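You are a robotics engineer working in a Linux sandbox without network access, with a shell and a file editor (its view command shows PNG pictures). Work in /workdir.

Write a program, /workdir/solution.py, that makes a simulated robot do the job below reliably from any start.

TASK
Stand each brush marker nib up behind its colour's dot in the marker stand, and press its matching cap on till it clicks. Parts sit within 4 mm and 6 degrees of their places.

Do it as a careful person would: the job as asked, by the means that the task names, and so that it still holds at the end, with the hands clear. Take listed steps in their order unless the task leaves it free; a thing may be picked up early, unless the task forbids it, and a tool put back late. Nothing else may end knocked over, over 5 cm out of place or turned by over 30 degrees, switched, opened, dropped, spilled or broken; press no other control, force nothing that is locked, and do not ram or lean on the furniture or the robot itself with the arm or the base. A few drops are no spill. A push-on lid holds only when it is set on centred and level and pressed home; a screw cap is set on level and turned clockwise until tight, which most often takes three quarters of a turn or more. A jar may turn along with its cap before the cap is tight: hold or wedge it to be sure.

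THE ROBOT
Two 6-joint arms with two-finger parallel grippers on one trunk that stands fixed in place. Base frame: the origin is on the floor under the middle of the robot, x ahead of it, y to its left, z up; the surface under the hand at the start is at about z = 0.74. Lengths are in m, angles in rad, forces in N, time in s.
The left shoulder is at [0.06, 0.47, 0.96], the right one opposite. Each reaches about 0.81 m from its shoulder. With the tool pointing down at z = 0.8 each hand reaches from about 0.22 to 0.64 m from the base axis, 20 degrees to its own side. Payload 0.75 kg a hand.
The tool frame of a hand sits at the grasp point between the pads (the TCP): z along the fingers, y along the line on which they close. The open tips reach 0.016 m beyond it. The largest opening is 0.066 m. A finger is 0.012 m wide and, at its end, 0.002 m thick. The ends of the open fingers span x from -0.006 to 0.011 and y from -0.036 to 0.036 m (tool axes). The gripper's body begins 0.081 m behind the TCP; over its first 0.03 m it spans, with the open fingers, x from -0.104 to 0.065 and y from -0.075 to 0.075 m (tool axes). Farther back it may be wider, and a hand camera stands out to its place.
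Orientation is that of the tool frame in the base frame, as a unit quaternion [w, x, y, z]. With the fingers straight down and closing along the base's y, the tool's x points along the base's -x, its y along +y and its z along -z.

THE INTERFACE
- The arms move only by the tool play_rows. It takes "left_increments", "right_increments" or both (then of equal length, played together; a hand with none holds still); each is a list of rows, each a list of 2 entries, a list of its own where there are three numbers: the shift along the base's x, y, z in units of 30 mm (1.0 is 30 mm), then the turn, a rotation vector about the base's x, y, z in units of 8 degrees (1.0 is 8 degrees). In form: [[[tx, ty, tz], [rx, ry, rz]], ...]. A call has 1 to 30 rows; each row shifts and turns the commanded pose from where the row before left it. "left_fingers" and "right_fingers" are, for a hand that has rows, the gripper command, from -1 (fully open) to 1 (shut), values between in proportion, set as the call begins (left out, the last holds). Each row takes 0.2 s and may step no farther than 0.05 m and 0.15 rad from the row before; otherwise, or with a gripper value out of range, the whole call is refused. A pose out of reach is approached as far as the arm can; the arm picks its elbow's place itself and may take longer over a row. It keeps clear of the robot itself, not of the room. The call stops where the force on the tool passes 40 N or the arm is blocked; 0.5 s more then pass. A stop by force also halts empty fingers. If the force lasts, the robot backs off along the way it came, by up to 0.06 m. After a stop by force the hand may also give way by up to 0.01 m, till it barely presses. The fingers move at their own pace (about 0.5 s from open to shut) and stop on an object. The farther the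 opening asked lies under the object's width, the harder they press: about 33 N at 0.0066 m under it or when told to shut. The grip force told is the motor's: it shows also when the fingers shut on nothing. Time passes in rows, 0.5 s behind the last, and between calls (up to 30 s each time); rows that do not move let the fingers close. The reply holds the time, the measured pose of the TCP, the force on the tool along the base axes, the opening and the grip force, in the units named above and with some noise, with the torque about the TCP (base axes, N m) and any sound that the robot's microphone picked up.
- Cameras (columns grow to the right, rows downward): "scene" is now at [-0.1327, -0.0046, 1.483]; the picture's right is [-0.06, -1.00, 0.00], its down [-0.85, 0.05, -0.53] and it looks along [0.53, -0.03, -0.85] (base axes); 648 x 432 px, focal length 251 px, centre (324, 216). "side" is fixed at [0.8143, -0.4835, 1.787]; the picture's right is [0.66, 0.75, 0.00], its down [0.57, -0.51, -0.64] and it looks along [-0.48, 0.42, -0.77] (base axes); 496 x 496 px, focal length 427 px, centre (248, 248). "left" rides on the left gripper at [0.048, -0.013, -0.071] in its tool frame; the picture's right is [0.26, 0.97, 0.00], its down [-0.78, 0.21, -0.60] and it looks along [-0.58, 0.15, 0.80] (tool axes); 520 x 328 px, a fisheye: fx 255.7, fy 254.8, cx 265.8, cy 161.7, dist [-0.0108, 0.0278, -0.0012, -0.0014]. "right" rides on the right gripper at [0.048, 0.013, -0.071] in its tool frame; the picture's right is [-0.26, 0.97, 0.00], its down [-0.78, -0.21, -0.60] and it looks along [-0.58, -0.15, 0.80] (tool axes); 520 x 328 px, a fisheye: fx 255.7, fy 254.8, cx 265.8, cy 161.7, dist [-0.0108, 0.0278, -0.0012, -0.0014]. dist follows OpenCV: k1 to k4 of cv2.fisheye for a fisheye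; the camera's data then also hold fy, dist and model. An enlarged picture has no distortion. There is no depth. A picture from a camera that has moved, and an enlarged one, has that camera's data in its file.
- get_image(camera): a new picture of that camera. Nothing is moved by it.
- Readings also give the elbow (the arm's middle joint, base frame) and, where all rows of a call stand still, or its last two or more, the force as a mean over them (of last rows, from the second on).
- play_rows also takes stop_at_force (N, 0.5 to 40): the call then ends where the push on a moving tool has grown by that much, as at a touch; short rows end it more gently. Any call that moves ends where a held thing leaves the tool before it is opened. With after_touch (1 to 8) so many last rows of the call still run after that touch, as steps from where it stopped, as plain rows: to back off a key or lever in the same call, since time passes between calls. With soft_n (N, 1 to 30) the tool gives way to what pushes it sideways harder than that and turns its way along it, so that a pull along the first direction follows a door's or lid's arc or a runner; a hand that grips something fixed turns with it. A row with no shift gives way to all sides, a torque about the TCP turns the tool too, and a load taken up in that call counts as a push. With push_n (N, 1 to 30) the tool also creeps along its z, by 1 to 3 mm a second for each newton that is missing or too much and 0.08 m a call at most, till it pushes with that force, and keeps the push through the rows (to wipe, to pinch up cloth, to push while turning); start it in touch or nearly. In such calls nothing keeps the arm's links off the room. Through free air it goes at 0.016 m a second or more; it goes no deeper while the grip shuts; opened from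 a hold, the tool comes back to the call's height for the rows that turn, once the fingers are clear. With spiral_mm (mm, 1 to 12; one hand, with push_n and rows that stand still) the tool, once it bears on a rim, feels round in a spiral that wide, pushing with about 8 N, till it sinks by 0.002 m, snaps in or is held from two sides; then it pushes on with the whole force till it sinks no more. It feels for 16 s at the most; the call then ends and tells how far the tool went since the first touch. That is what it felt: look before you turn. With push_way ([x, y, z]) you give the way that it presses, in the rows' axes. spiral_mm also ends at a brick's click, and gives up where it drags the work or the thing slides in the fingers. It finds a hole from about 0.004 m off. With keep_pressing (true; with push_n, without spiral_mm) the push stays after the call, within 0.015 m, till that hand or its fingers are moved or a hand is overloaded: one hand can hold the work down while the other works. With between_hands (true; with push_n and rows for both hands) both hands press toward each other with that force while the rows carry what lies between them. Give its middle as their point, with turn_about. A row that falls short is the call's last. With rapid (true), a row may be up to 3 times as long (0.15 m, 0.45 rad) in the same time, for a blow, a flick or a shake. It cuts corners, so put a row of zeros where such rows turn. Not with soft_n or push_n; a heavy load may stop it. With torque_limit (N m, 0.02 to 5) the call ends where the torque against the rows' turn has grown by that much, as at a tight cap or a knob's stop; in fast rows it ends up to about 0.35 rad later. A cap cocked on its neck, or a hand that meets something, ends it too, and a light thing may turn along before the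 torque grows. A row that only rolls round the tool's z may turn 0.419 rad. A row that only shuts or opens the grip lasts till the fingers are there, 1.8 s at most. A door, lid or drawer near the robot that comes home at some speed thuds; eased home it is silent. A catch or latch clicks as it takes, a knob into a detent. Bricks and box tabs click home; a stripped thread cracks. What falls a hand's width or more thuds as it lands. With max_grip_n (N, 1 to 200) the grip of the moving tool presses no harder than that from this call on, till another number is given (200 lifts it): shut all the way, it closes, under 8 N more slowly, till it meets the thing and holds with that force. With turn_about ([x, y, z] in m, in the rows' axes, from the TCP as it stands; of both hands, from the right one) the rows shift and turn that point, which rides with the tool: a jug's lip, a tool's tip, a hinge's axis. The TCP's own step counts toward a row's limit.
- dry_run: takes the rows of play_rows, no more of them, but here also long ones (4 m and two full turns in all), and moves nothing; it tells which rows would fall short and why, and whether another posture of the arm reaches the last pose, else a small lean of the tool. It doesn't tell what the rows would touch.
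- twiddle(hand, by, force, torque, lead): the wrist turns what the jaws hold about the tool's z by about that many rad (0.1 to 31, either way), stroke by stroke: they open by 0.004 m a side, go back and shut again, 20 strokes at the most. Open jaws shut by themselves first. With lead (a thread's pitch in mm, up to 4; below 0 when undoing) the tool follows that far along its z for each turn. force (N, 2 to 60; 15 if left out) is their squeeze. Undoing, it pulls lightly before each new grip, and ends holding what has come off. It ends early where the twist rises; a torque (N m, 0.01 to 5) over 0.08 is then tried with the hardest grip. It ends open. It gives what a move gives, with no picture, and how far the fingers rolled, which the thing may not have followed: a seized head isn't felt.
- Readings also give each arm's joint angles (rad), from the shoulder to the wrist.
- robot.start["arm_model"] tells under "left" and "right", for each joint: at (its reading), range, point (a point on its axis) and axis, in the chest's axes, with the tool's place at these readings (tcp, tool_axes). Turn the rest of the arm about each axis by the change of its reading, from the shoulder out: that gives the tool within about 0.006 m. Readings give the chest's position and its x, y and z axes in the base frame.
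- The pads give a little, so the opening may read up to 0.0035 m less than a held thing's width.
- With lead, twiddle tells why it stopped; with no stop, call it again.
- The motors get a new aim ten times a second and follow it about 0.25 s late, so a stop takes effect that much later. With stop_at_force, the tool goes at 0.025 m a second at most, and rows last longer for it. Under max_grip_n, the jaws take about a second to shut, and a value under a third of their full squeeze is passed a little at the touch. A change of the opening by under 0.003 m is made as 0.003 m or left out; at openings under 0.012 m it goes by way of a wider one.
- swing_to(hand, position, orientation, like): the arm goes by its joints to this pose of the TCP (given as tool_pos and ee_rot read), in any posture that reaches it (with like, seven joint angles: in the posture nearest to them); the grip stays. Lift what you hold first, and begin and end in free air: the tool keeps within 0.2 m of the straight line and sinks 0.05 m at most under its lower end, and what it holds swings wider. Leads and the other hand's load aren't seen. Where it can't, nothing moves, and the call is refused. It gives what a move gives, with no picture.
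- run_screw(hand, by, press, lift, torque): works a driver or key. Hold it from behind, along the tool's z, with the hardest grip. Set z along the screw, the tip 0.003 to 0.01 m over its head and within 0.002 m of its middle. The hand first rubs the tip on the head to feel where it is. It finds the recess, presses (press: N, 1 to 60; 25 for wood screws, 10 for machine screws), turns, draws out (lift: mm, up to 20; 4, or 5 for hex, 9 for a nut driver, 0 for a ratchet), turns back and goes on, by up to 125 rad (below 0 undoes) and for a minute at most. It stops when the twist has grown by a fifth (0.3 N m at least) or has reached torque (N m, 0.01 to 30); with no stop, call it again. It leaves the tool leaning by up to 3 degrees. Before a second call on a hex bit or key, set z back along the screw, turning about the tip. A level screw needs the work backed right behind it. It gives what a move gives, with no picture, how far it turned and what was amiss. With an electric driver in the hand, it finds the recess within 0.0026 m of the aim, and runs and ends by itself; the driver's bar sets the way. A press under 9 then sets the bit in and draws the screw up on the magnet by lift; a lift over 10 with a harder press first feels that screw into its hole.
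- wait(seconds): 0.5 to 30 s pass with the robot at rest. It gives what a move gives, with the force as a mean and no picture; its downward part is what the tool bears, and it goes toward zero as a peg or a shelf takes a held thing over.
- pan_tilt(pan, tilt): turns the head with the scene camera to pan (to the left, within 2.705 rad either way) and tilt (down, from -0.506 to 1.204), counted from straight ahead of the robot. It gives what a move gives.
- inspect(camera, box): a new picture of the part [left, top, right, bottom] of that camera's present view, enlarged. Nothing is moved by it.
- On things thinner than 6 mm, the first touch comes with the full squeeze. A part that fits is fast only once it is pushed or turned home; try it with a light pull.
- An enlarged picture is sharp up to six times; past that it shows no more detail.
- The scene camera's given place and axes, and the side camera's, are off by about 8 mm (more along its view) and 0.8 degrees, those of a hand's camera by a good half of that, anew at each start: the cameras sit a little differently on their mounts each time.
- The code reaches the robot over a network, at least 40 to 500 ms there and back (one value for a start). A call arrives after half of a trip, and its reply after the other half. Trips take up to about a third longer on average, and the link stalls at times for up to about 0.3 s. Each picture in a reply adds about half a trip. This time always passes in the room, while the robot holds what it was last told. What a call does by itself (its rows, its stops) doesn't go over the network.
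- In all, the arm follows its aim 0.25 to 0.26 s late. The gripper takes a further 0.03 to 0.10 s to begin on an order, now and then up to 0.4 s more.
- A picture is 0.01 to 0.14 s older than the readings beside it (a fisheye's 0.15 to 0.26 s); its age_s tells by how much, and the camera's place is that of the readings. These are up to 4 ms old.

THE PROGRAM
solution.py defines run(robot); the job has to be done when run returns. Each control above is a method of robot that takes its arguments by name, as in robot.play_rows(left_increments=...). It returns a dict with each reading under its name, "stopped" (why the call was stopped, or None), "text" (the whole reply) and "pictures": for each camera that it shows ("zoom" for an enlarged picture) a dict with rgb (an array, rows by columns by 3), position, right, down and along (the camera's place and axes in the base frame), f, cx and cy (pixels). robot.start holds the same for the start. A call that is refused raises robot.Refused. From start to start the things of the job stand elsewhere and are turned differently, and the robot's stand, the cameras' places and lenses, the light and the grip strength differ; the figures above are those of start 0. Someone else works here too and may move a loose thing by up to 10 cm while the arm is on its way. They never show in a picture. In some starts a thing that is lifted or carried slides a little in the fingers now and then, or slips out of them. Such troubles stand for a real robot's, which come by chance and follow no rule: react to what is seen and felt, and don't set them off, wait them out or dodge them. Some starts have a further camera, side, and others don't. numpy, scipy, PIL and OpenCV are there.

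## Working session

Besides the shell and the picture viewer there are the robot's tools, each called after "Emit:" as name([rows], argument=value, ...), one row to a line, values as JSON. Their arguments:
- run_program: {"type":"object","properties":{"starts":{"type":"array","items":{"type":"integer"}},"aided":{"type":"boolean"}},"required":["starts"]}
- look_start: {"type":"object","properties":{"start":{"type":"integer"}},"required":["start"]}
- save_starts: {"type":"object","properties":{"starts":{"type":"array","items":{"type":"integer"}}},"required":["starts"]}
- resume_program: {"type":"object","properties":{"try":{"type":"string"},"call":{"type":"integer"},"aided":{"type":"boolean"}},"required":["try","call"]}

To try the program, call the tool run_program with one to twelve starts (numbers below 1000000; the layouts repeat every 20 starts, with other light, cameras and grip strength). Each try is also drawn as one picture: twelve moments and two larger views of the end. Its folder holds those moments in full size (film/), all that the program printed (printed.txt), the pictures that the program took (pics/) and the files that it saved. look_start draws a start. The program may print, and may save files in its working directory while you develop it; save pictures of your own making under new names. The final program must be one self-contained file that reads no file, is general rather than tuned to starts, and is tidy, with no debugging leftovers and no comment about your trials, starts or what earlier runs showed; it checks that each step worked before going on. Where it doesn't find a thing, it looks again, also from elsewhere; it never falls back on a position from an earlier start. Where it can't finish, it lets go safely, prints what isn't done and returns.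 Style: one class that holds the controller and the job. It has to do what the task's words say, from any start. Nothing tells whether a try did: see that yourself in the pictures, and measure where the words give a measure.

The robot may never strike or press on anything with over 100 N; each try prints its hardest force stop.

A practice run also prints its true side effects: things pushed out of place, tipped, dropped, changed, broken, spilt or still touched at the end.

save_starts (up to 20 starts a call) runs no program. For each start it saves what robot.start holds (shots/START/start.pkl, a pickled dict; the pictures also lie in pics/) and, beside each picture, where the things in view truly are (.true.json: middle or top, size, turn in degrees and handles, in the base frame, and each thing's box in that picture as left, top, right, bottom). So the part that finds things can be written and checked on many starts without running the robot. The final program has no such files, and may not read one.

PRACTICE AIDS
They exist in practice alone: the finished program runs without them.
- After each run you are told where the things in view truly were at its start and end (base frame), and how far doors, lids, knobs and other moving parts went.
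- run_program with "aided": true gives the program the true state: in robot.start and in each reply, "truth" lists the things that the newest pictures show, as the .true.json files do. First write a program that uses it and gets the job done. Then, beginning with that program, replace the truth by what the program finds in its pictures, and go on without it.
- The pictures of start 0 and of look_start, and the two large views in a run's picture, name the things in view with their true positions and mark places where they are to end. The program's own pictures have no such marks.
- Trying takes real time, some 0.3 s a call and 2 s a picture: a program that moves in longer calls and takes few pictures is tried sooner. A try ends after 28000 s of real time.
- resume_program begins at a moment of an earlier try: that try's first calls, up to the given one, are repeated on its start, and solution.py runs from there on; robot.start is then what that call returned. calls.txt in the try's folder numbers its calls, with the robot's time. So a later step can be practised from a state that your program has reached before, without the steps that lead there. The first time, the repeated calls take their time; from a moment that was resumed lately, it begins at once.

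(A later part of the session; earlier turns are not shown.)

Emit:
run_program(starts=[52,53,54,55,46], aided=true)

```text
start 52: the program ran to its end; ended at 4793 s after 2295 calls; force stops 0; side effects: none; picture: runs/024_start52/film.png
truly, at the start (base frame, m): marker stand middle [0.417, -0.055, 0.77], turned 7.0 degrees; yellow brush marker middle [0.495, 0.182, 0.754], turned 114.0 degrees; orange brush marker middle [0.447, -0.369, 0.754], turned 68.0 degrees; red brush marker middle [0.386, 0.181, 0.754], turned 115.0 degrees; pink brush marker middle [0.335, -0.37, 0.754], turned 70.0 degrees; purple brush marker middle [0.506, -0.36, 0.754], turned 65.0 degrees; blue brush marker middle [0.337, 0.189, 0.754], turned 119.0 degrees; teal brush marker middle [0.395, -0.361, 0.754], turned 66.0 degrees; green brush marker middle [0.445, 0.189, 0.754], turned 118.0 degrees; yellow marker cap middle [0.273, -0.333, 0.765], turned 90.0 degrees; orange marker cap middle [0.269, 0.099, 0.765], turned 90.0 degrees; red marker cap middle [0.274, -0.437, 0.765], turned 90.0 degrees; pink marker cap middle [0.287, 0.185, 0.756], turned -21.0 degrees; purple marker cap middle [0.268, 0.255, 0.765], turned 90.0 degrees; blue marker cap middle [0.273, -0.385, 0.765], turned 90.0 degrees; teal marker cap middle [0.269, 0.151, 0.765], turned 90.0 degrees
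truly, at the end (base frame, m): marker stand middle [0.417, -0.055, 0.77], turned 7.0 degrees; yellow brush marker middle [0.042, -0.193, 0.052], turned 135.0 degrees; orange brush marker middle [0.327, -0.055, 0.826], turned -164.0 degrees; red brush marker middle [0.363, -0.05, 0.826], turned -105.0 degrees; pink brush marker middle [0.398, -0.046, 0.826], turned -74.0 degrees; purple brush marker middle [0.434, -0.04, 0.826], turned 41.0 degrees; blue brush marker middle [0.469, -0.036, 0.826], turned -92.0 degrees; teal brush marker middle [0.505, -0.032, 0.826], turned -35.0 degrees; green brush marker middle [0.541, -0.027, 0.826], turned -88.0 degrees; yellow marker cap middle [0.273, -0.333, 0.765], turned 90.0 degrees; orange marker cap middle [0.327, -0.055, 0.883], turned 151.0 degrees; red marker cap middle [0.363, -0.05, 0.883], turned -153.0 degrees; pink marker cap middle [0.398, -0.046, 0.883], turned -74.0 degrees; purple marker cap middle [0.591, 0.092, 0.748], turned 133.0 degrees; blue marker cap middle [0.469, -0.036, 0.883], turned 154.0 degrees; teal marker cap middle [0.505, -0.032, 0.883], turned 18.0 degrees

start 53: the program ran to its end; ended at 2648 s after 1631 calls; force stops 0; side effects: marker teal cap on the floor; picture: runs/024_start53/film.png
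truly, at the start (base frame, m): marker stand middle [0.466, -0.024, 0.77], turned -60.0 degrees; yellow brush marker middle [0.55, 0.227, 0.754], turned 109.0 degrees; orange brush marker middle [0.501, -0.323, 0.754], turned 72.0 degrees; red brush marker middle [0.441, 0.226, 0.754], turned 110.0 degrees; pink brush marker middle [0.388, -0.324, 0.754], turned 73.0 degrees; purple brush marker middle [0.56, -0.315, 0.754], turned 68.0 degrees; blue brush marker middle [0.392, 0.234, 0.754], turned 114.0 degrees; teal brush marker middle [0.449, -0.316, 0.754], turned 69.0 degrees; green brush marker middle [0.5, 0.235, 0.754], turned 113.0 degrees; yellow marker cap middle [0.321, -0.27, 0.756], turned 45.0 degrees; orange marker cap middle [0.328, 0.169, 0.756], turned 102.0 degrees; red marker cap middle [0.327, -0.391, 0.765], turned 90.0 degrees; pink marker cap middle [0.323, 0.249, 0.765], turned 90.0 degrees; purple marker cap middle [0.323, 0.301, 0.765], turned 90.0 degrees; blue marker cap middle [0.327, -0.339, 0.765], turned 90.0 degrees; teal marker cap middle [0.314, 0.203, 0.756], turned 95.0 degrees
truly, at the end (base frame, m): marker stand middle [0.466, -0.024, 0.77], turned -60.0 degrees; yellow brush marker middle [0.414, 0.092, 0.826], turned -176.0 degrees; orange brush marker middle [0.432, 0.06, 0.826], turned -34.0 degrees; red brush marker middle [0.45, 0.03, 0.826], turned -60.0 degrees; pink brush marker middle [0.468, -0.002, 0.826], turned 145.0 degrees; purple brush marker middle [0.486, -0.033, 0.826], turned -90.0 degrees; blue brush marker middle [0.503, -0.064, 0.826], turned 94.0 degrees; teal brush marker middle [0.599, -0.031, 0.755], turned -180.0 degrees; green brush marker middle [0.539, -0.127, 0.826], turned 70.0 degrees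; yellow marker cap middle [0.414, 0.092, 0.883], turned -172.0 degrees; orange marker cap middle [0.432, 0.06, 0.883], turned -172.0 degrees; red marker cap middle [0.45, 0.03, 0.883], turned 66.0 degrees; pink marker cap middle [0.468, -0.002, 0.883], turned -54.0 degrees; purple marker cap middle [0.486, -0.033, 0.883], turned 54.0 degrees; blue marker cap middle [0.52, -0.102, 0.799], turned 61.0 degrees; teal marker cap middle [0.005, 0.41, 0.007], turned 0.0 degrees

start 54: the program ran to its end; ended at 4220 s after 1795 calls; force stops 0; side effects: none; picture: runs/024_start54/film.png
truly, at the start (base frame, m): marker stand middle [0.451, -0.035, 0.77], turned -180.0 degrees; yellow brush marker middle [0.537, 0.184, 0.754], turned 109.0 degrees; orange brush marker middle [0.489, -0.366, 0.754], turned 74.0 degrees; red brush marker middle [0.428, 0.183, 0.754], turned 110.0 degrees; pink brush marker middle [0.377, -0.367, 0.754], turned 76.0 degrees; purple brush marker middle [0.548, -0.358, 0.754], turned 71.0 degrees; blue brush marker middle [0.379, 0.191, 0.754], turned 115.0 degrees; teal brush marker middle [0.437, -0.359, 0.754], turned 72.0 degrees; green brush marker middle [0.486, 0.192, 0.754], turned 113.0 degrees; yellow marker cap middle [0.315, -0.331, 0.765], turned 90.0 degrees; orange marker cap middle [0.311, 0.101, 0.765], turned 90.0 degrees; red marker cap middle [0.316, -0.435, 0.765], turned 90.0 degrees; pink marker cap middle [0.31, 0.205, 0.765], turned 90.0 degrees; purple marker cap middle [0.31, 0.257, 0.765], turned 90.0 degrees; blue marker cap middle [0.322, -0.366, 0.756], turned 45.0 degrees; teal marker cap middle [0.31, 0.153, 0.765], turned 90.0 degrees
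truly, at the end (base frame, m): marker stand middle [0.451, -0.035, 0.77], turned -179.0 degrees; yellow brush marker middle [0.578, -0.046, 0.826], turned -105.0 degrees; orange brush marker middle [0.618, -0.215, 0.746], turned 164.0 degrees; red brush marker middle [0.506, -0.047, 0.826], turned 137.0 degrees; pink brush marker middle [0.469, -0.047, 0.826], turned -178.0 degrees; purple brush marker middle [0.434, -0.048, 0.826], turned -139.0 degrees; blue brush marker middle [0.397, -0.047, 0.826], turned -21.0 degrees; teal brush marker middle [0.361, -0.048, 0.826], turned 175.0 degrees; green brush marker middle [0.325, -0.049, 0.826], turned -39.0 degrees; yellow marker cap middle [0.578, -0.046, 0.883], turned 19.0 degrees; orange marker cap middle [0.311, 0.101, 0.765], turned 90.0 degrees; red marker cap middle [0.506, -0.047, 0.883], turned 114.0 degrees; pink marker cap middle [0.469, -0.047, 0.883], turned -107.0 degrees; purple marker cap middle [0.433, -0.048, 0.883], turned -140.0 degrees; blue marker cap middle [0.397, -0.047, 0.883], turned -68.0 degrees; teal marker cap middle [0.361, -0.048, 0.883], turned 79.0 degrees

start 55: the program ran to its end; ended at 1793 s after 1189 calls; force stops 1, the hardest at 43 N; side effects: none; picture: runs/024_start55/film.png
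truly, at the start (base frame, m): marker stand middle [0.566, 0.031, 0.77], turned -91.0 degrees; yellow brush marker middle [0.654, 0.3, 0.754], turned 109.0 degrees; orange brush marker middle [0.588, -0.249, 0.754], turned 66.0 degrees; red brush marker middle [0.545, 0.302, 0.754], turned 110.0 degrees; pink brush marker middle [0.475, -0.246, 0.754], turned 68.0 degrees; purple brush marker middle [0.647, -0.242, 0.754], turned 63.0 degrees; blue brush marker middle [0.496, 0.312, 0.754], turned 114.0 degrees; teal brush marker middle [0.536, -0.24, 0.754], turned 64.0 degrees; green brush marker middle [0.604, 0.309, 0.754], turned 113.0 degrees; yellow marker cap middle [0.418, -0.218, 0.756], turned 121.0 degrees; orange marker cap middle [0.425, 0.224, 0.765], turned 89.0 degrees; red marker cap middle [0.412, -0.312, 0.765], turned 89.0 degrees; pink marker cap middle [0.441, 0.331, 0.756], turned -113.0 degrees; purple marker cap middle [0.429, 0.38, 0.765], turned 89.0 degrees; blue marker cap middle [0.413, -0.26, 0.765], turned 89.0 degrees; teal marker cap middle [0.442, 0.266, 0.756], turned -173.0 degrees
truly, at the end (base frame, m): marker stand middle [0.566, 0.031, 0.77], turned -92.0 degrees; yellow brush marker middle [0.582, 0.156, 0.826], turned 53.0 degrees; orange brush marker middle [0.58, 0.12, 0.826], turned -178.0 degrees; red brush marker middle [0.58, 0.085, 0.826], turned 126.0 degrees; pink brush marker middle [0.578, 0.049, 0.826], turned -62.0 degrees; purple brush marker middle [0.578, 0.012, 0.826], turned -122.0 degrees; blue brush marker middle [0.577, -0.024, 0.826], turned 45.0 degrees; teal brush marker middle [0.575, -0.059, 0.826], turned -119.0 degrees; green brush marker middle [0.575, -0.095, 0.826], turned 70.0 degrees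; yellow marker cap middle [0.582, 0.156, 0.883], turned 153.0 degrees; orange marker cap middle [0.58, 0.12, 0.883], turned 77.0 degrees; red marker cap middle [0.58, 0.085, 0.883], turned 125.0 degrees; pink marker cap middle [0.578, 0.049, 0.883], turned 30.0 degrees; purple marker cap middle [0.578, 0.012, 0.883], turned 25.0 degrees; blue marker cap middle [0.577, -0.024, 0.883], turned -11.0 degrees; teal marker cap middle [0.575, -0.059, 0.883], turned 144.0 degrees

start 46: the program ran to its end; ended at 2700 s after 1671 calls; force stops 3, the hardest at 43 N; side effects: none; picture: runs/024_start46/film.png
truly, at the start (base frame, m): marker stand middle [0.495, 0.033, 0.77], turned 38.0 degrees; yellow brush marker middle [0.597, 0.336, 0.754], turned 97.0 degrees; orange brush marker middle [0.536, -0.214, 0.754], turned 78.0 degrees; red brush marker middle [0.488, 0.337, 0.754], turned 98.0 degrees; pink brush marker middle [0.424, -0.212, 0.754], turned 80.0 degrees; purple brush marker middle [0.596, -0.206, 0.754], turned 74.0 degrees; blue brush marker middle [0.439, 0.346, 0.754], turned 103.0 degrees; teal brush marker middle [0.485, -0.205, 0.754], turned 75.0 degrees; green brush marker middle [0.546, 0.344, 0.754], turned 101.0 degrees; yellow marker cap middle [0.363, -0.174, 0.765], turned 89.0 degrees; orange marker cap middle [0.354, 0.269, 0.756], turned -30.0 degrees; red marker cap middle [0.348, -0.296, 0.756], turned 83.0 degrees; pink marker cap middle [0.37, 0.362, 0.765], turned 89.0 degrees; purple marker cap middle [0.371, 0.414, 0.765], turned 89.0 degrees; blue marker cap middle [0.362, -0.226, 0.765], turned 89.0 degrees; teal marker cap middle [0.37, 0.31, 0.765], turned 89.0 degrees
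truly, at the end (base frame, m): marker stand middle [0.495, 0.033, 0.77], turned 38.0 degrees; yellow brush marker middle [0.387, -0.034, 0.826], turned -92.0 degrees; orange brush marker middle [0.417, -0.013, 0.826], turned -161.0 degrees; red brush marker middle [0.446, 0.009, 0.826], turned 152.0 degrees; pink brush marker middle [0.474, 0.031, 0.826], turned -84.0 degrees; purple brush marker middle [0.501, 0.053, 0.826], turned 99.0 degrees; blue brush marker middle [0.531, 0.075, 0.826], turned -77.0 degrees; teal brush marker middle [0.559, 0.097, 0.826], turned 121.0 degrees; green brush marker middle [0.588, 0.119, 0.826], turned -65.0 degrees; yellow marker cap middle [0.387, -0.034, 0.883], turned 60.0 degrees; orange marker cap middle [0.417, -0.013, 0.883], turned 137.0 degrees; red marker cap middle [0.446, 0.009, 0.883], turned 115.0 degrees; pink marker cap middle [0.474, 0.031, 0.883], turned -123.0 degrees; purple marker cap middle [0.501, 0.053, 0.883], turned -93.0 degrees; blue marker cap middle [0.531, 0.075, 0.883], turned 174.0 degrees; teal marker cap middle [0.559, 0.097, 0.883], turned 135.0 degrees
```

```bash
cd /workdir && cat dev/sum.sh && dev/sum.sh 024 | head -150
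```

```text
#!/bin/bash
for d in /workdir/runs/$1*; do echo "== $(basename $d)  snaps $(grep -c snap $d/log.txt) staged $(grep -c ' via ' $d/log.txt)"; grep -E "FAIL|END|DROP|  ! .*stopped|CAL|Error|cost ([7-9]|[1-9][0-9])\.|moved ([4-9]|[1-9][0-9]+)\." $d/log.txt | grep -v " dropped \[" | sed "s/'advance', 'advance', //; s/ (the readings are from after the stop)//; s/; the commanded pose is now the measured one//; s/'//g" | cut -c1-${2:-150} | awk '{k=$0; sub(/^[^ ]+ /,"",k); if(k==p){n++} else {if(n)print "    (+" n " more)"; n=0; print} p=k}'; done
== 024_start46  snaps 7 staged 6
145/63 CAL 1.01 stand [493.7  30.3 792.1] yaw 37
244/123 DROP orange marker 12 19 [ 44.6 -10.1  90.7]
424/225 DROP red marker 2 17 [47.6 29.8 81. ]
517/287 DROP pink marker 5 22 [ 40.3 -17.8  80.5]
690/388 DROP yellow cap 4 20 [ 36.7 -15.4  83.4]
810/463 DROP orange cap 20 24 [41.5 -1.8 94.1]
952/553 DROP red cap 17 20 [44.6 -2.2 93.6]
1116/651 DROP pink cap 9 14 [46.5 12.4 92.3]
1277/748 DROP purple marker 18 21 [40.2 10.8 81.9]
1381/815 DROP blue marker 8 19 [42.8 23.7 82.7]
1479/878 DROP teal marker 11 26 [50.7 -5.6 93.4]
1788/1062 DROP blue cap 11 13 [34.5  6.9 80. ]
1907/1140   ! {stopped: stopped in row 3 (left hand): the force on the tool passed its limit at 43 N}
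1907/1140 FAIL blue cap stopped in row 3 (left hand): the force on the tool passed its limit at 43 N [advance, push_cap_home, press, press, follow, pl
1967/1173 FAIL blue cap it did not click [advance, push_cap_home]
    (+1 more)
2051/1223   ! {stopped: stopped in row 3 (left hand): the force on the tool passed its limit at 43 N}
2051/1223 FAIL blue cap stopped in row 3 (left hand): the force on the tool passed its limit at 43 N [advance, push_cap_home, press, press, follow, pl
2206/1317 DROP green cap 16 20 [57.   9.  96.2]
2234/1335 FAIL green cap neither hand can get at it [advance, plan, plan]
    (+4 more)
2358/1423 FAIL blue cap it did not click [advance, push_cap_home]
2390/1443   ! {stopped: stopped in row 3 (left hand): the force on the tool passed its limit at 42 N}
2390/1443 FAIL blue cap stopped in row 3 (left hand): the force on the tool passed its limit at 42 N [advance, push_cap_home, press, press, follow, pl
2463/1489 FAIL green cap neither hand can get at it [advance, plan, plan]
    (+11 more)
2697/1671 END [(green cap, loose)] real 2349 cpu 130
== 024_start52  snaps 7 staged 0
140/65 CAL 1.09 stand [419.5 -50.4 792.1] yaw 9
175/83 DROP yellow marker 14 18 [29.1 -4.  87.9]
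316/137 FAIL yellow marker it is nowhere to be seen [advance, hunt]
    (+4 more)
867/345 DROP orange marker 13 19 [31.3 -7.7 88.6]
997/447 DROP pink marker 4 21 [ 33.6 -33.6  80.2]
1088/517 DROP orange cap 11 21 [28.5  0.5 87.6]
1211/609 DROP red cap 8 30 [ 33.3 -28.   89. ]
1298/678 DROP pink cap 7 21 [32.4  8.8 89.5]
1421/772 DROP purple marker 6 19 [ 46.1 -26.1  81. ]
1558/881 DROP teal marker 6 19 [ 44.4 -23.9  80.4]
1640/946 DROP green marker 15 18 [54.1  0.4 89.1]
1732/1013 DROP purple cap 11 14 [43.8 -0.5 93.4]
1879/1065 FAIL purple cap it is nowhere to be seen [advance, hunt]
    (+4 more)
2394/1266 DROP blue cap 21 35 [ 43.9 -16.1  92.3]
2490/1337 DROP teal cap 2 14 [30.7 12.8 82.5]
2633/1449 FAIL green cap it is not to be seen in the fingers [advance, put_cap_on, check_engaged, check_hold]
2842/1558 FAIL yellow marker it is nowhere to be seen [advance, hunt]
    (+5 more)
3590/1835 FAIL purple cap it is nowhere to be seen [advance, hunt]
    (+5 more)
4312/2113 FAIL yellow marker it is nowhere to be seen [advance, hunt]
    (+4 more)
    raise RuntimeError(it is nowhere to be seen)
RuntimeError: it is nowhere to be seen
    except Exception as e: say(s.t(),FAIL,name,e,[x.name for x in traceback.extract_tb(e.__traceback__)][2:]); s.snap(fail); s.fails=getattr(s,fails,0
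AssertionError
4793/2295 END [(yellow marker, loose), (yellow cap, loose), (purple cap, loose)] real 4069 cpu 113
== 024_start53  snaps 7 staged 19
124/64 CAL 1.1 stand [467.7 -17.  792.3] yaw -59
162/86 DROP yellow marker 8 17 [43.4 15.2 83.4]
255/159 DROP orange marker 5 17 [ 46.8 -17.6  81.4]
418/261 DROP red marker 37 43 [46.4  4.8 90.4]
520/331 DROP pink marker 6 18 [ 38.6 -19.7  81.7]
599/396 DROP yellow cap 5 27 [ 34.2 -26.2  80.7]
866/583 DROP pink cap 5 22 [35.2 19.3 85.3]
1030/697 DROP blue marker 5 26 [32.8 19.9 86.4]
1116/759 DROP teal marker 15 19 [50.9 -9.1 90. ]
1150/780 FAIL teal marker it is no longer where it was [advance, pick]
    (+4 more)
1374/890 DROP green marker 1 28 [49.1 25.7 81.1]
1512/986 DROP purple cap 6 19 [38.1 17.2 88.1]
1600/1035 FAIL purple cap it is no longer where it was [advance, pick]
1700/1103 DROP blue cap 11 14 [49.6 -8.  93.7]
1722/1120 FAIL blue cap neither hand can get at it [advance, plan, plan]
    (+4 more)
1830/1192 DROP green cap 1 12 [ 35.2 -22.6  81.7]
1942/1268 FAIL teal marker it is no longer where it was [advance, pick]
2066/1316 FAIL teal marker it is nowhere to be seen [advance, hunt]
2124/1343 FAIL teal marker it is no longer where it was [advance, pick]
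    (+3 more)
2293/1434 FAIL blue cap neither hand can get at it [advance, plan, plan]
    (+5 more)
2425/1525 FAIL teal marker neither hand can get at it [advance, plan, plan]
2488/1553 FAIL teal marker it is no longer where it was [advance, pick]
    (+3 more)
    raise RuntimeError(it is no longer where it was)
RuntimeError: it is no longer where it was
    except Exception as e: say(s.t(),FAIL,name,e,[x.name for x in traceback.extract_tb(e.__traceback__)][2:]); s.snap(fail); s.fails=getattr(s,fails,0
AssertionError
2648/1631 END [(teal marker, loose), (blue cap, loose), (teal cap, loose)] real 2169 cpu 194
== 024_start54  snaps 7 staged 1
159/65 CAL 1.27 stand [457.1 -33.3 791.8] yaw -179
201/81 DROP yellow marker 23 25 [58.4 -4.1 87.8]
245/104 DROP orange marker 19 25 [ 57.3 -13.4  87.1]
395/155 FAIL orange marker it is nowhere to be seen [advance, hunt]
    (+4 more)
1012/359 DROP red marker 9 21 [39.3  8.1 85. ]
1238/500 DROP yellow cap 2 16 [ 36.3 -29.7  82.8]
1412/596   ! {stopped: stopped in row 7 (right hand): the held thing left the tool}
1412/596 FAIL red cap stopped in row 7 (right hand): the held thing left the tool [advance, put_cap_on, thread, line_up, travel, travel, follow, play,
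2192/1038 DROP teal cap 22 35 [38.2  3.8 94.2]
2363/1136 DROP green cap 9 15 [ 34.8 -11.   92.8]
2650/1265 FAIL orange marker it is nowhere to be seen [advance, hunt]
    (+11 more)
4218/1795 END [(orange marker, loose), (orange cap, loose)] real 2951 cpu 152
== 024_start55  snaps 8 staged 5
126/63 CAL 1.17 stand [565.2  33.6 793.3] yaw -91
160/84 DROP yellow marker 9 29 [61.  35.  79.9]
361/218 DROP red marker 8 42 [60.  25.5 90.5]
473/290 DROP pink marker 14 21 [51.8  4.6 88.2]
728/451 DROP orange cap 15 34 [46.3 19.3 87.4]
990/625 DROP pink cap 22 25 [56.3  7.6 94.9]
1193/762 DROP blue marker 22 28 [49.2 -2.4 94.8]
1587/1033   ! {stopped: stopped in row 4 (right hand): the force on the tool passed its limit at 43 N, heard: snap}
1587/1033 FAIL blue cap stopped in row 4 (right hand): the force on the tool passed its limit at 43 N [advance, push_cap_home, press, press, follow, p
1628/1057 DROP teal cap 8 32 [49.9 18.7 83.2]
1790/1189 END [] real 1554 cpu 92
```

```bash
cd /workdir && wc -l dev/p/*.py && cat dev/p/70_act.py
```

```text
  140 dev/p/10_geom.py
   72 dev/p/15_body.py
  224 dev/p/20_vision.py
   23 dev/p/25_mat.py
   35 dev/p/27_cal.py
  224 dev/p/30_things.py
  320 dev/p/40_ctrl.py
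  217 dev/p/50_find.py
  102 dev/p/60_plan.py
  256 dev/p/70_act.py
 1613 total

    # ------------------------------------------------------------ handling things

    def park(self, hand):
        if abs(self.joints(hand) - self.rest_posture(hand)).max() > 0.08:
            self.travel(hand, self.rest_posture(hand), 0.03)
        if self.arms[hand].gap < WIDEST - 0.01:
            self.set_gap(hand, WIDEST)

    def watch(self, thing, *hands):
        """Park these hands with their cameras on the thing's seat."""
        self.focus = origin(self.seat(thing))
        for hand in hands:
            self.park(hand)

    def grips_something(self, hand):
        return 0.008 < self.arms[hand].gap < 0.018

    def pick(self, hand, thing, tool):
        arm = self.arms[hand]
        self.watch(thing, OTHER[hand])
        self.travel(hand, self.posture(hand, tool @ slide(Z, -0.035)), gap=GAP)
        self.glide(hand, tool @ slide(Z, -0.025))
        view = self.look(hand, core(thing), 0.02)
        fit = view and self.measure(thing, [across_sight(view, thing)], [view])
        if not fit or fit.shares[0] < 0.2 or apart(thing.shape, thing.frame, fit.frame) > 0.009:
            thing.frame, thing.state = None, 'loose'
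            raise RuntimeError('it is no longer where it was')
        shift = pose((origin(fit.frame @ inv(thing.frame) @ tool) - origin(tool)) * [1, 1, 0])
        tool, thing.frame = shift @ tool, shift @ thing.frame
        self.settle(hand, tool @ slide(Z, -0.016), TIPS.mean(0), 0.0015)
        self.settle(hand, tool, TIPS.mean(0), (0.002, 0.002, 0.0012), free=False)
        self.set_gap(hand, 0, 6)
        if not self.grips_something(hand):
            raise RuntimeError('the fingers missed it')
        thing.state, thing.hold, arm.load = 'held', inv(self.tool(hand)) @ thing.frame, thing
        thing.clicked = False
        self.lift(hand)

    def back_off(self, hand, direction):
        """Glide this way by as much of a few centimetres as the arm can."""
        for distance in (0.036, 0.024, 0.012):
            goal = slide(direction, distance) @ self.tool(hand)
            if self.straight_way(hand, goal) is not None:
                return self.glide(hand, goal)

    def lift(self, hand):
        axis = axis_of(self.tool(hand) @ self.arms[hand].load.hold)
        self.back_off(hand, axis if axis[2] > 0.8 else Z)
        if not self.grips_something(hand):
            raise RuntimeError('it slipped out')

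    def finger_room(self, tool, gap):
        balls = gripper_balls(gap)
        return (self.room(placed(tool, balls[:, :3])) - balls[:, 3])[balls[:, 3] < 0.01].min()

    def let_go(self, hand, centred=None):
        """Open the fingers evenly round the load, so that no pad drags it, and take the arm out of the way."""
        arm, tool = self.arms[hand], self.tool(hand)
        if centred is not None:
            tool = slide(Z, tool[2, 3] - centred[2, 3]) @ centred
        if arm.load:
            arm.load.frame = tool @ arm.load.hold if self.grips_something(hand) else None
            arm.load.state, arm.load.lost_at = 'loose', origin(tool)
            arm.load = None
        if arm.gap < GAP - 0.003:
            self.set_gap(hand, max(np.arange(GAP, 0.04, 0.002), key=partial(self.finger_room, tool)), 5)
            if abs(placed(inv(tool), origin(self.tool(hand)))[1]) > 0.0015:
                self.settle(hand, tool, TIPS.mean(0), 0.002)
        if self.clearance(hand, self.joints(hand)) < 0.025:
            self.back_off(hand, -axis_of(tool))
        self.park(hand)

    def put_down(self, hand, spots):
        load = self.arms[hand].load
        tool = self.best_turn(hand, spots) @ inv(load.hold)
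        self.travel(hand, self.posture(hand, slide(Z, 0.03) @ tool))
        self.settle(hand, slide(Z, 0.008) @ tool, TIPS.mean(0), 0.003)
        self.settle(hand, tool, TIPS.mean(0), (0.004, 0.004, 0.0012), free=False)
        self.let_go(hand)

    def line_up(self, hand, height):
        """Bring the load upright to this height over its seat; gives the tool's pose at the seat."""
        load, tool, near = self.arms[hand].load, None, False
        raised = slide(Z, load.shape.drop)
        for _ in range(8):
            if self.follow_stand() > 0.008 or tool is None:
                tool = inv(raised) @ self.best_turn(hand, raised @ self.seat(load)[None]) @ inv(load.hold)
                self.travel(hand, self.posture(hand, slide(Z, height + 0.022) @ tool))
                self.glide(hand, slide(Z, height + 0.012) @ tool)
                near = False
                continue
            change = self.check_hold(hand)
            tool = pointing(origin(self.seat(load)), Z, load.frame[:3, 0]) @ inv(load.hold)
            if near and change < 0.003:
                return tool
            near = change < 0.012 and np.isfinite(self.strain(hand, (raised @ tool)[None], self.with_marker(load))[0])
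            if near:
                self.settle(hand, slide(Z, height) @ tool, origin(load.hold), (0.0012, 0.0012, 0.002))
            else:
                tool = None
        raise RuntimeError('it could not be lined up')

    def lower(self, hand, tool, heights):
        """Ease the load down through these heights over its seat; gives the height that it got to."""
        foot = origin(self.arms[hand].load.hold)
        for height in heights:
            self.glide(hand, slide(Z, height) @ tool, 0.012, free=False)
        return (placed(self.tool(hand), foot) - placed(tool, foot))[2]

    def thread(self, hand, entry):
        """With light tries, get the load in past this height over its seat; gives the tool's pose at the seat."""
        load = self.arms[hand].load
        for _ in range(3):
            tool = self.line_up(hand, entry + 0.003)
            for _ in range(3):
                if self.lower(hand, tool, (entry - 0.004, entry - 0.011)) < entry - 0.004:
                    return tool
                self.glide(hand, slide(Z, entry + 0.008) @ tool)
                self.settle(hand, slide(Z, entry + 0.003) @ tool, origin(load.hold), (0.001, 0.001, 0.002))
            self.lift(hand)
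        raise RuntimeError('it does not go in')

    def check_engaged(self, hand):
        """Make sure, before letting go, that the load is still in line with its seat."""
        load = self.arms[hand].load
        self.follow_stand()
        self.check_hold(hand, sunk(load.shape))
        if norm((origin(load.frame) - origin(self.seat(load)))[:2]) > 0.007 or tilt(load.frame) > 0.25:
            raise RuntimeError('it has missed its seat')

    def press(self, hand, point, height, most):
        """Push a point of the tool straight down, harder and harder, till a click comes or it sinks too far."""
        rest = inverse(hand, self.arms[hand].aim)
        yielding = jacobian(hand, self.joints(hand), pose(point))[2] / JOINT_STIFFNESS
        for force in range(3, most + 1, 3):
            if self.current.clicked or placed(self.tool(hand), point)[2] < height - 0.006:
                break
            self.follow(hand, [rest - force * yielding], 0.004, 0.05)
        self.follow(hand, [lifted(hand, self.joints(hand))], 0.008, 0.05)

    def stand_marker(self, hand):
        marker, tool = self.arms[hand].load, self.thread(hand, HOLE_DEPTH)
        self.lower(hand, tool, [MARKER.drop - 0.002])
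        self.check_engaged(hand)
        self.let_go(hand, tool)
        if self.check_marker(marker) != 'home':
            raise RuntimeError('it does not stand in its hole')

    def put_cap_on(self, hand):
        cap, tool = self.arms[hand].load, self.thread(hand, MARKER.length - MARKER.body)
        self.lower(hand, tool, (0.008, 0.001))
        self.press(hand, origin(cap.hold), self.seat(cap)[2, 3], 27)
        if not cap.clicked:
            self.check_engaged(hand)
        self.let_go(hand, tool)
        if self.check_cap(cap) == 'loose':
            raise RuntimeError('it does not sit on its marker')

    def push_cap_home(self, cap):
        """Press on a cap that sits on its marker with the tips of the shut fingers."""
        lean, roll, side = np.radians(grid(range(25, 90, 10), [0, 180], range(0, 360, 10))).T
        tips = np.outer(0.002 - 0.004 * np.cos(roll), X) + 0.015 * Z
        top = placed(cap.frame, CAP.length * Z)
        tools = pose(top) @ spin(Z, side) @ spin(Y, -np.pi / 2 - lean) @ spin(Z, roll) @ pose(-tips)
        costs = np.array([self.strain(hand, tools, self.with_marker(cap), 0) for hand in SIDE]) + np.cos(lean)
        if not np.isfinite(costs.min()):
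            raise RuntimeError('neither hand can get at it')
        which, best = np.unravel_index(costs.argmin(), costs.shape)
        hand, tool, tip = list(SIDE)[which], tools[best], tips[best]
        self.set_gap(hand, 0)
        self.travel(hand, self.posture(hand, slide(Z, 0.03) @ tool))
        self.settle(hand, slide(Z, 0.005) @ tool, tip, (0.0008, 0.0008, 0.0015))
        self.glide(hand, tool, 0.012, free=False)
        self.press(hand, tip, top[2], 36)
        self.glide(hand, slide(Z, 0.03) @ tool)
        self.park(hand)
        if self.check_cap(cap) != 'home':
            raise RuntimeError('it did not click')

    # ------------------------------------------------------------ the job

    def advance(self, thing):
        """Bring a thing one step nearer to being home."""
        self.current = thing
        thing.tries += 1
        self.follow_stand()
        if thing.tries > 1:
            state = self.check_cap(thing) if thing.shape is CAP else self.check_marker(thing)
            if state == 'perched' and thing.shape is CAP:
                self.push_cap_home(thing)
            if not self.is_due(thing):
                return
        self.take_stock()
        if thing.frame is None:
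            self.hunt(thing)
        if thing.state == 'loose':
            self.examine(thing)
        plan = self.plan(thing)
        self.pick(plan.hand, thing, plan.tool)
        if plan.spot is not None:
            self.put_down(plan.hand, plan.spot[None])
        elif thing.shape is CAP:
            self.put_cap_on(plan.hand)
        else:
            self.stand_marker(plan.hand)

    def lay_aside(self, hand):
        self.lift(hand)
        self.put_down(hand, self.free_spots(self.arms[hand].load))

    def recover(self):
        """After a setback, put down what is still held and take both arms out of the way."""
        for hand, arm in self.arms.items():
            if arm.load and not arm.load.clicked:
                self.set_gap(hand, 0)
                if self.grips_something(hand):
                    self.attempt(arm.load.name, self.lay_aside, hand)
            self.let_go(hand)

    def attempt(self, name, step, *arguments, times=1):
        """Whether the step went through; each setback is printed."""
        for _ in range(times):
            try:
                step(*arguments)
                return True
            except (RuntimeError, ValueError, IndexError, cv2.error, self.robot.Refused) as setback:
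                print(f'{name}: {setback}')
        return False

    def is_due(self, thing):
        return thing.state != 'home' and (thing.shape is not CAP or self.markers[thing.colour].state == 'home')

    def next_thing(self):
        """The next in order; a thing that has taken six tries waits till the others have had theirs."""
        waiting = [thing for thing in self.order if self.is_due(thing) and thing.tries < 18]
        return min(waiting, key=lambda thing: thing.tries // 6, default=None)

    def review(self):
        """Look whether all that was brought home is still there."""
        self.follow_stand()
        for cap in self.caps:
            if cap.state == 'home':
                self.check_cap(cap)

    def work(self):
        if self.attempt('getting ready', self.get_ready, times=5):
            for _ in range(2):
                for thing in iter(self.next_thing, None):
                    if not self.attempt(thing.name, self.advance, thing):
                        self.attempt('clearing the arms', self.recover, times=3)
                self.attempt('the last look', self.review, times=2)
                if not self.next_thing():
                    break
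        undone = [thing.name for thing in self.things if thing.state != 'home']
        print('Not done: ' + ', '.join(undone) if undone else 'All markers stand behind their dots, caps clicked on.')
```

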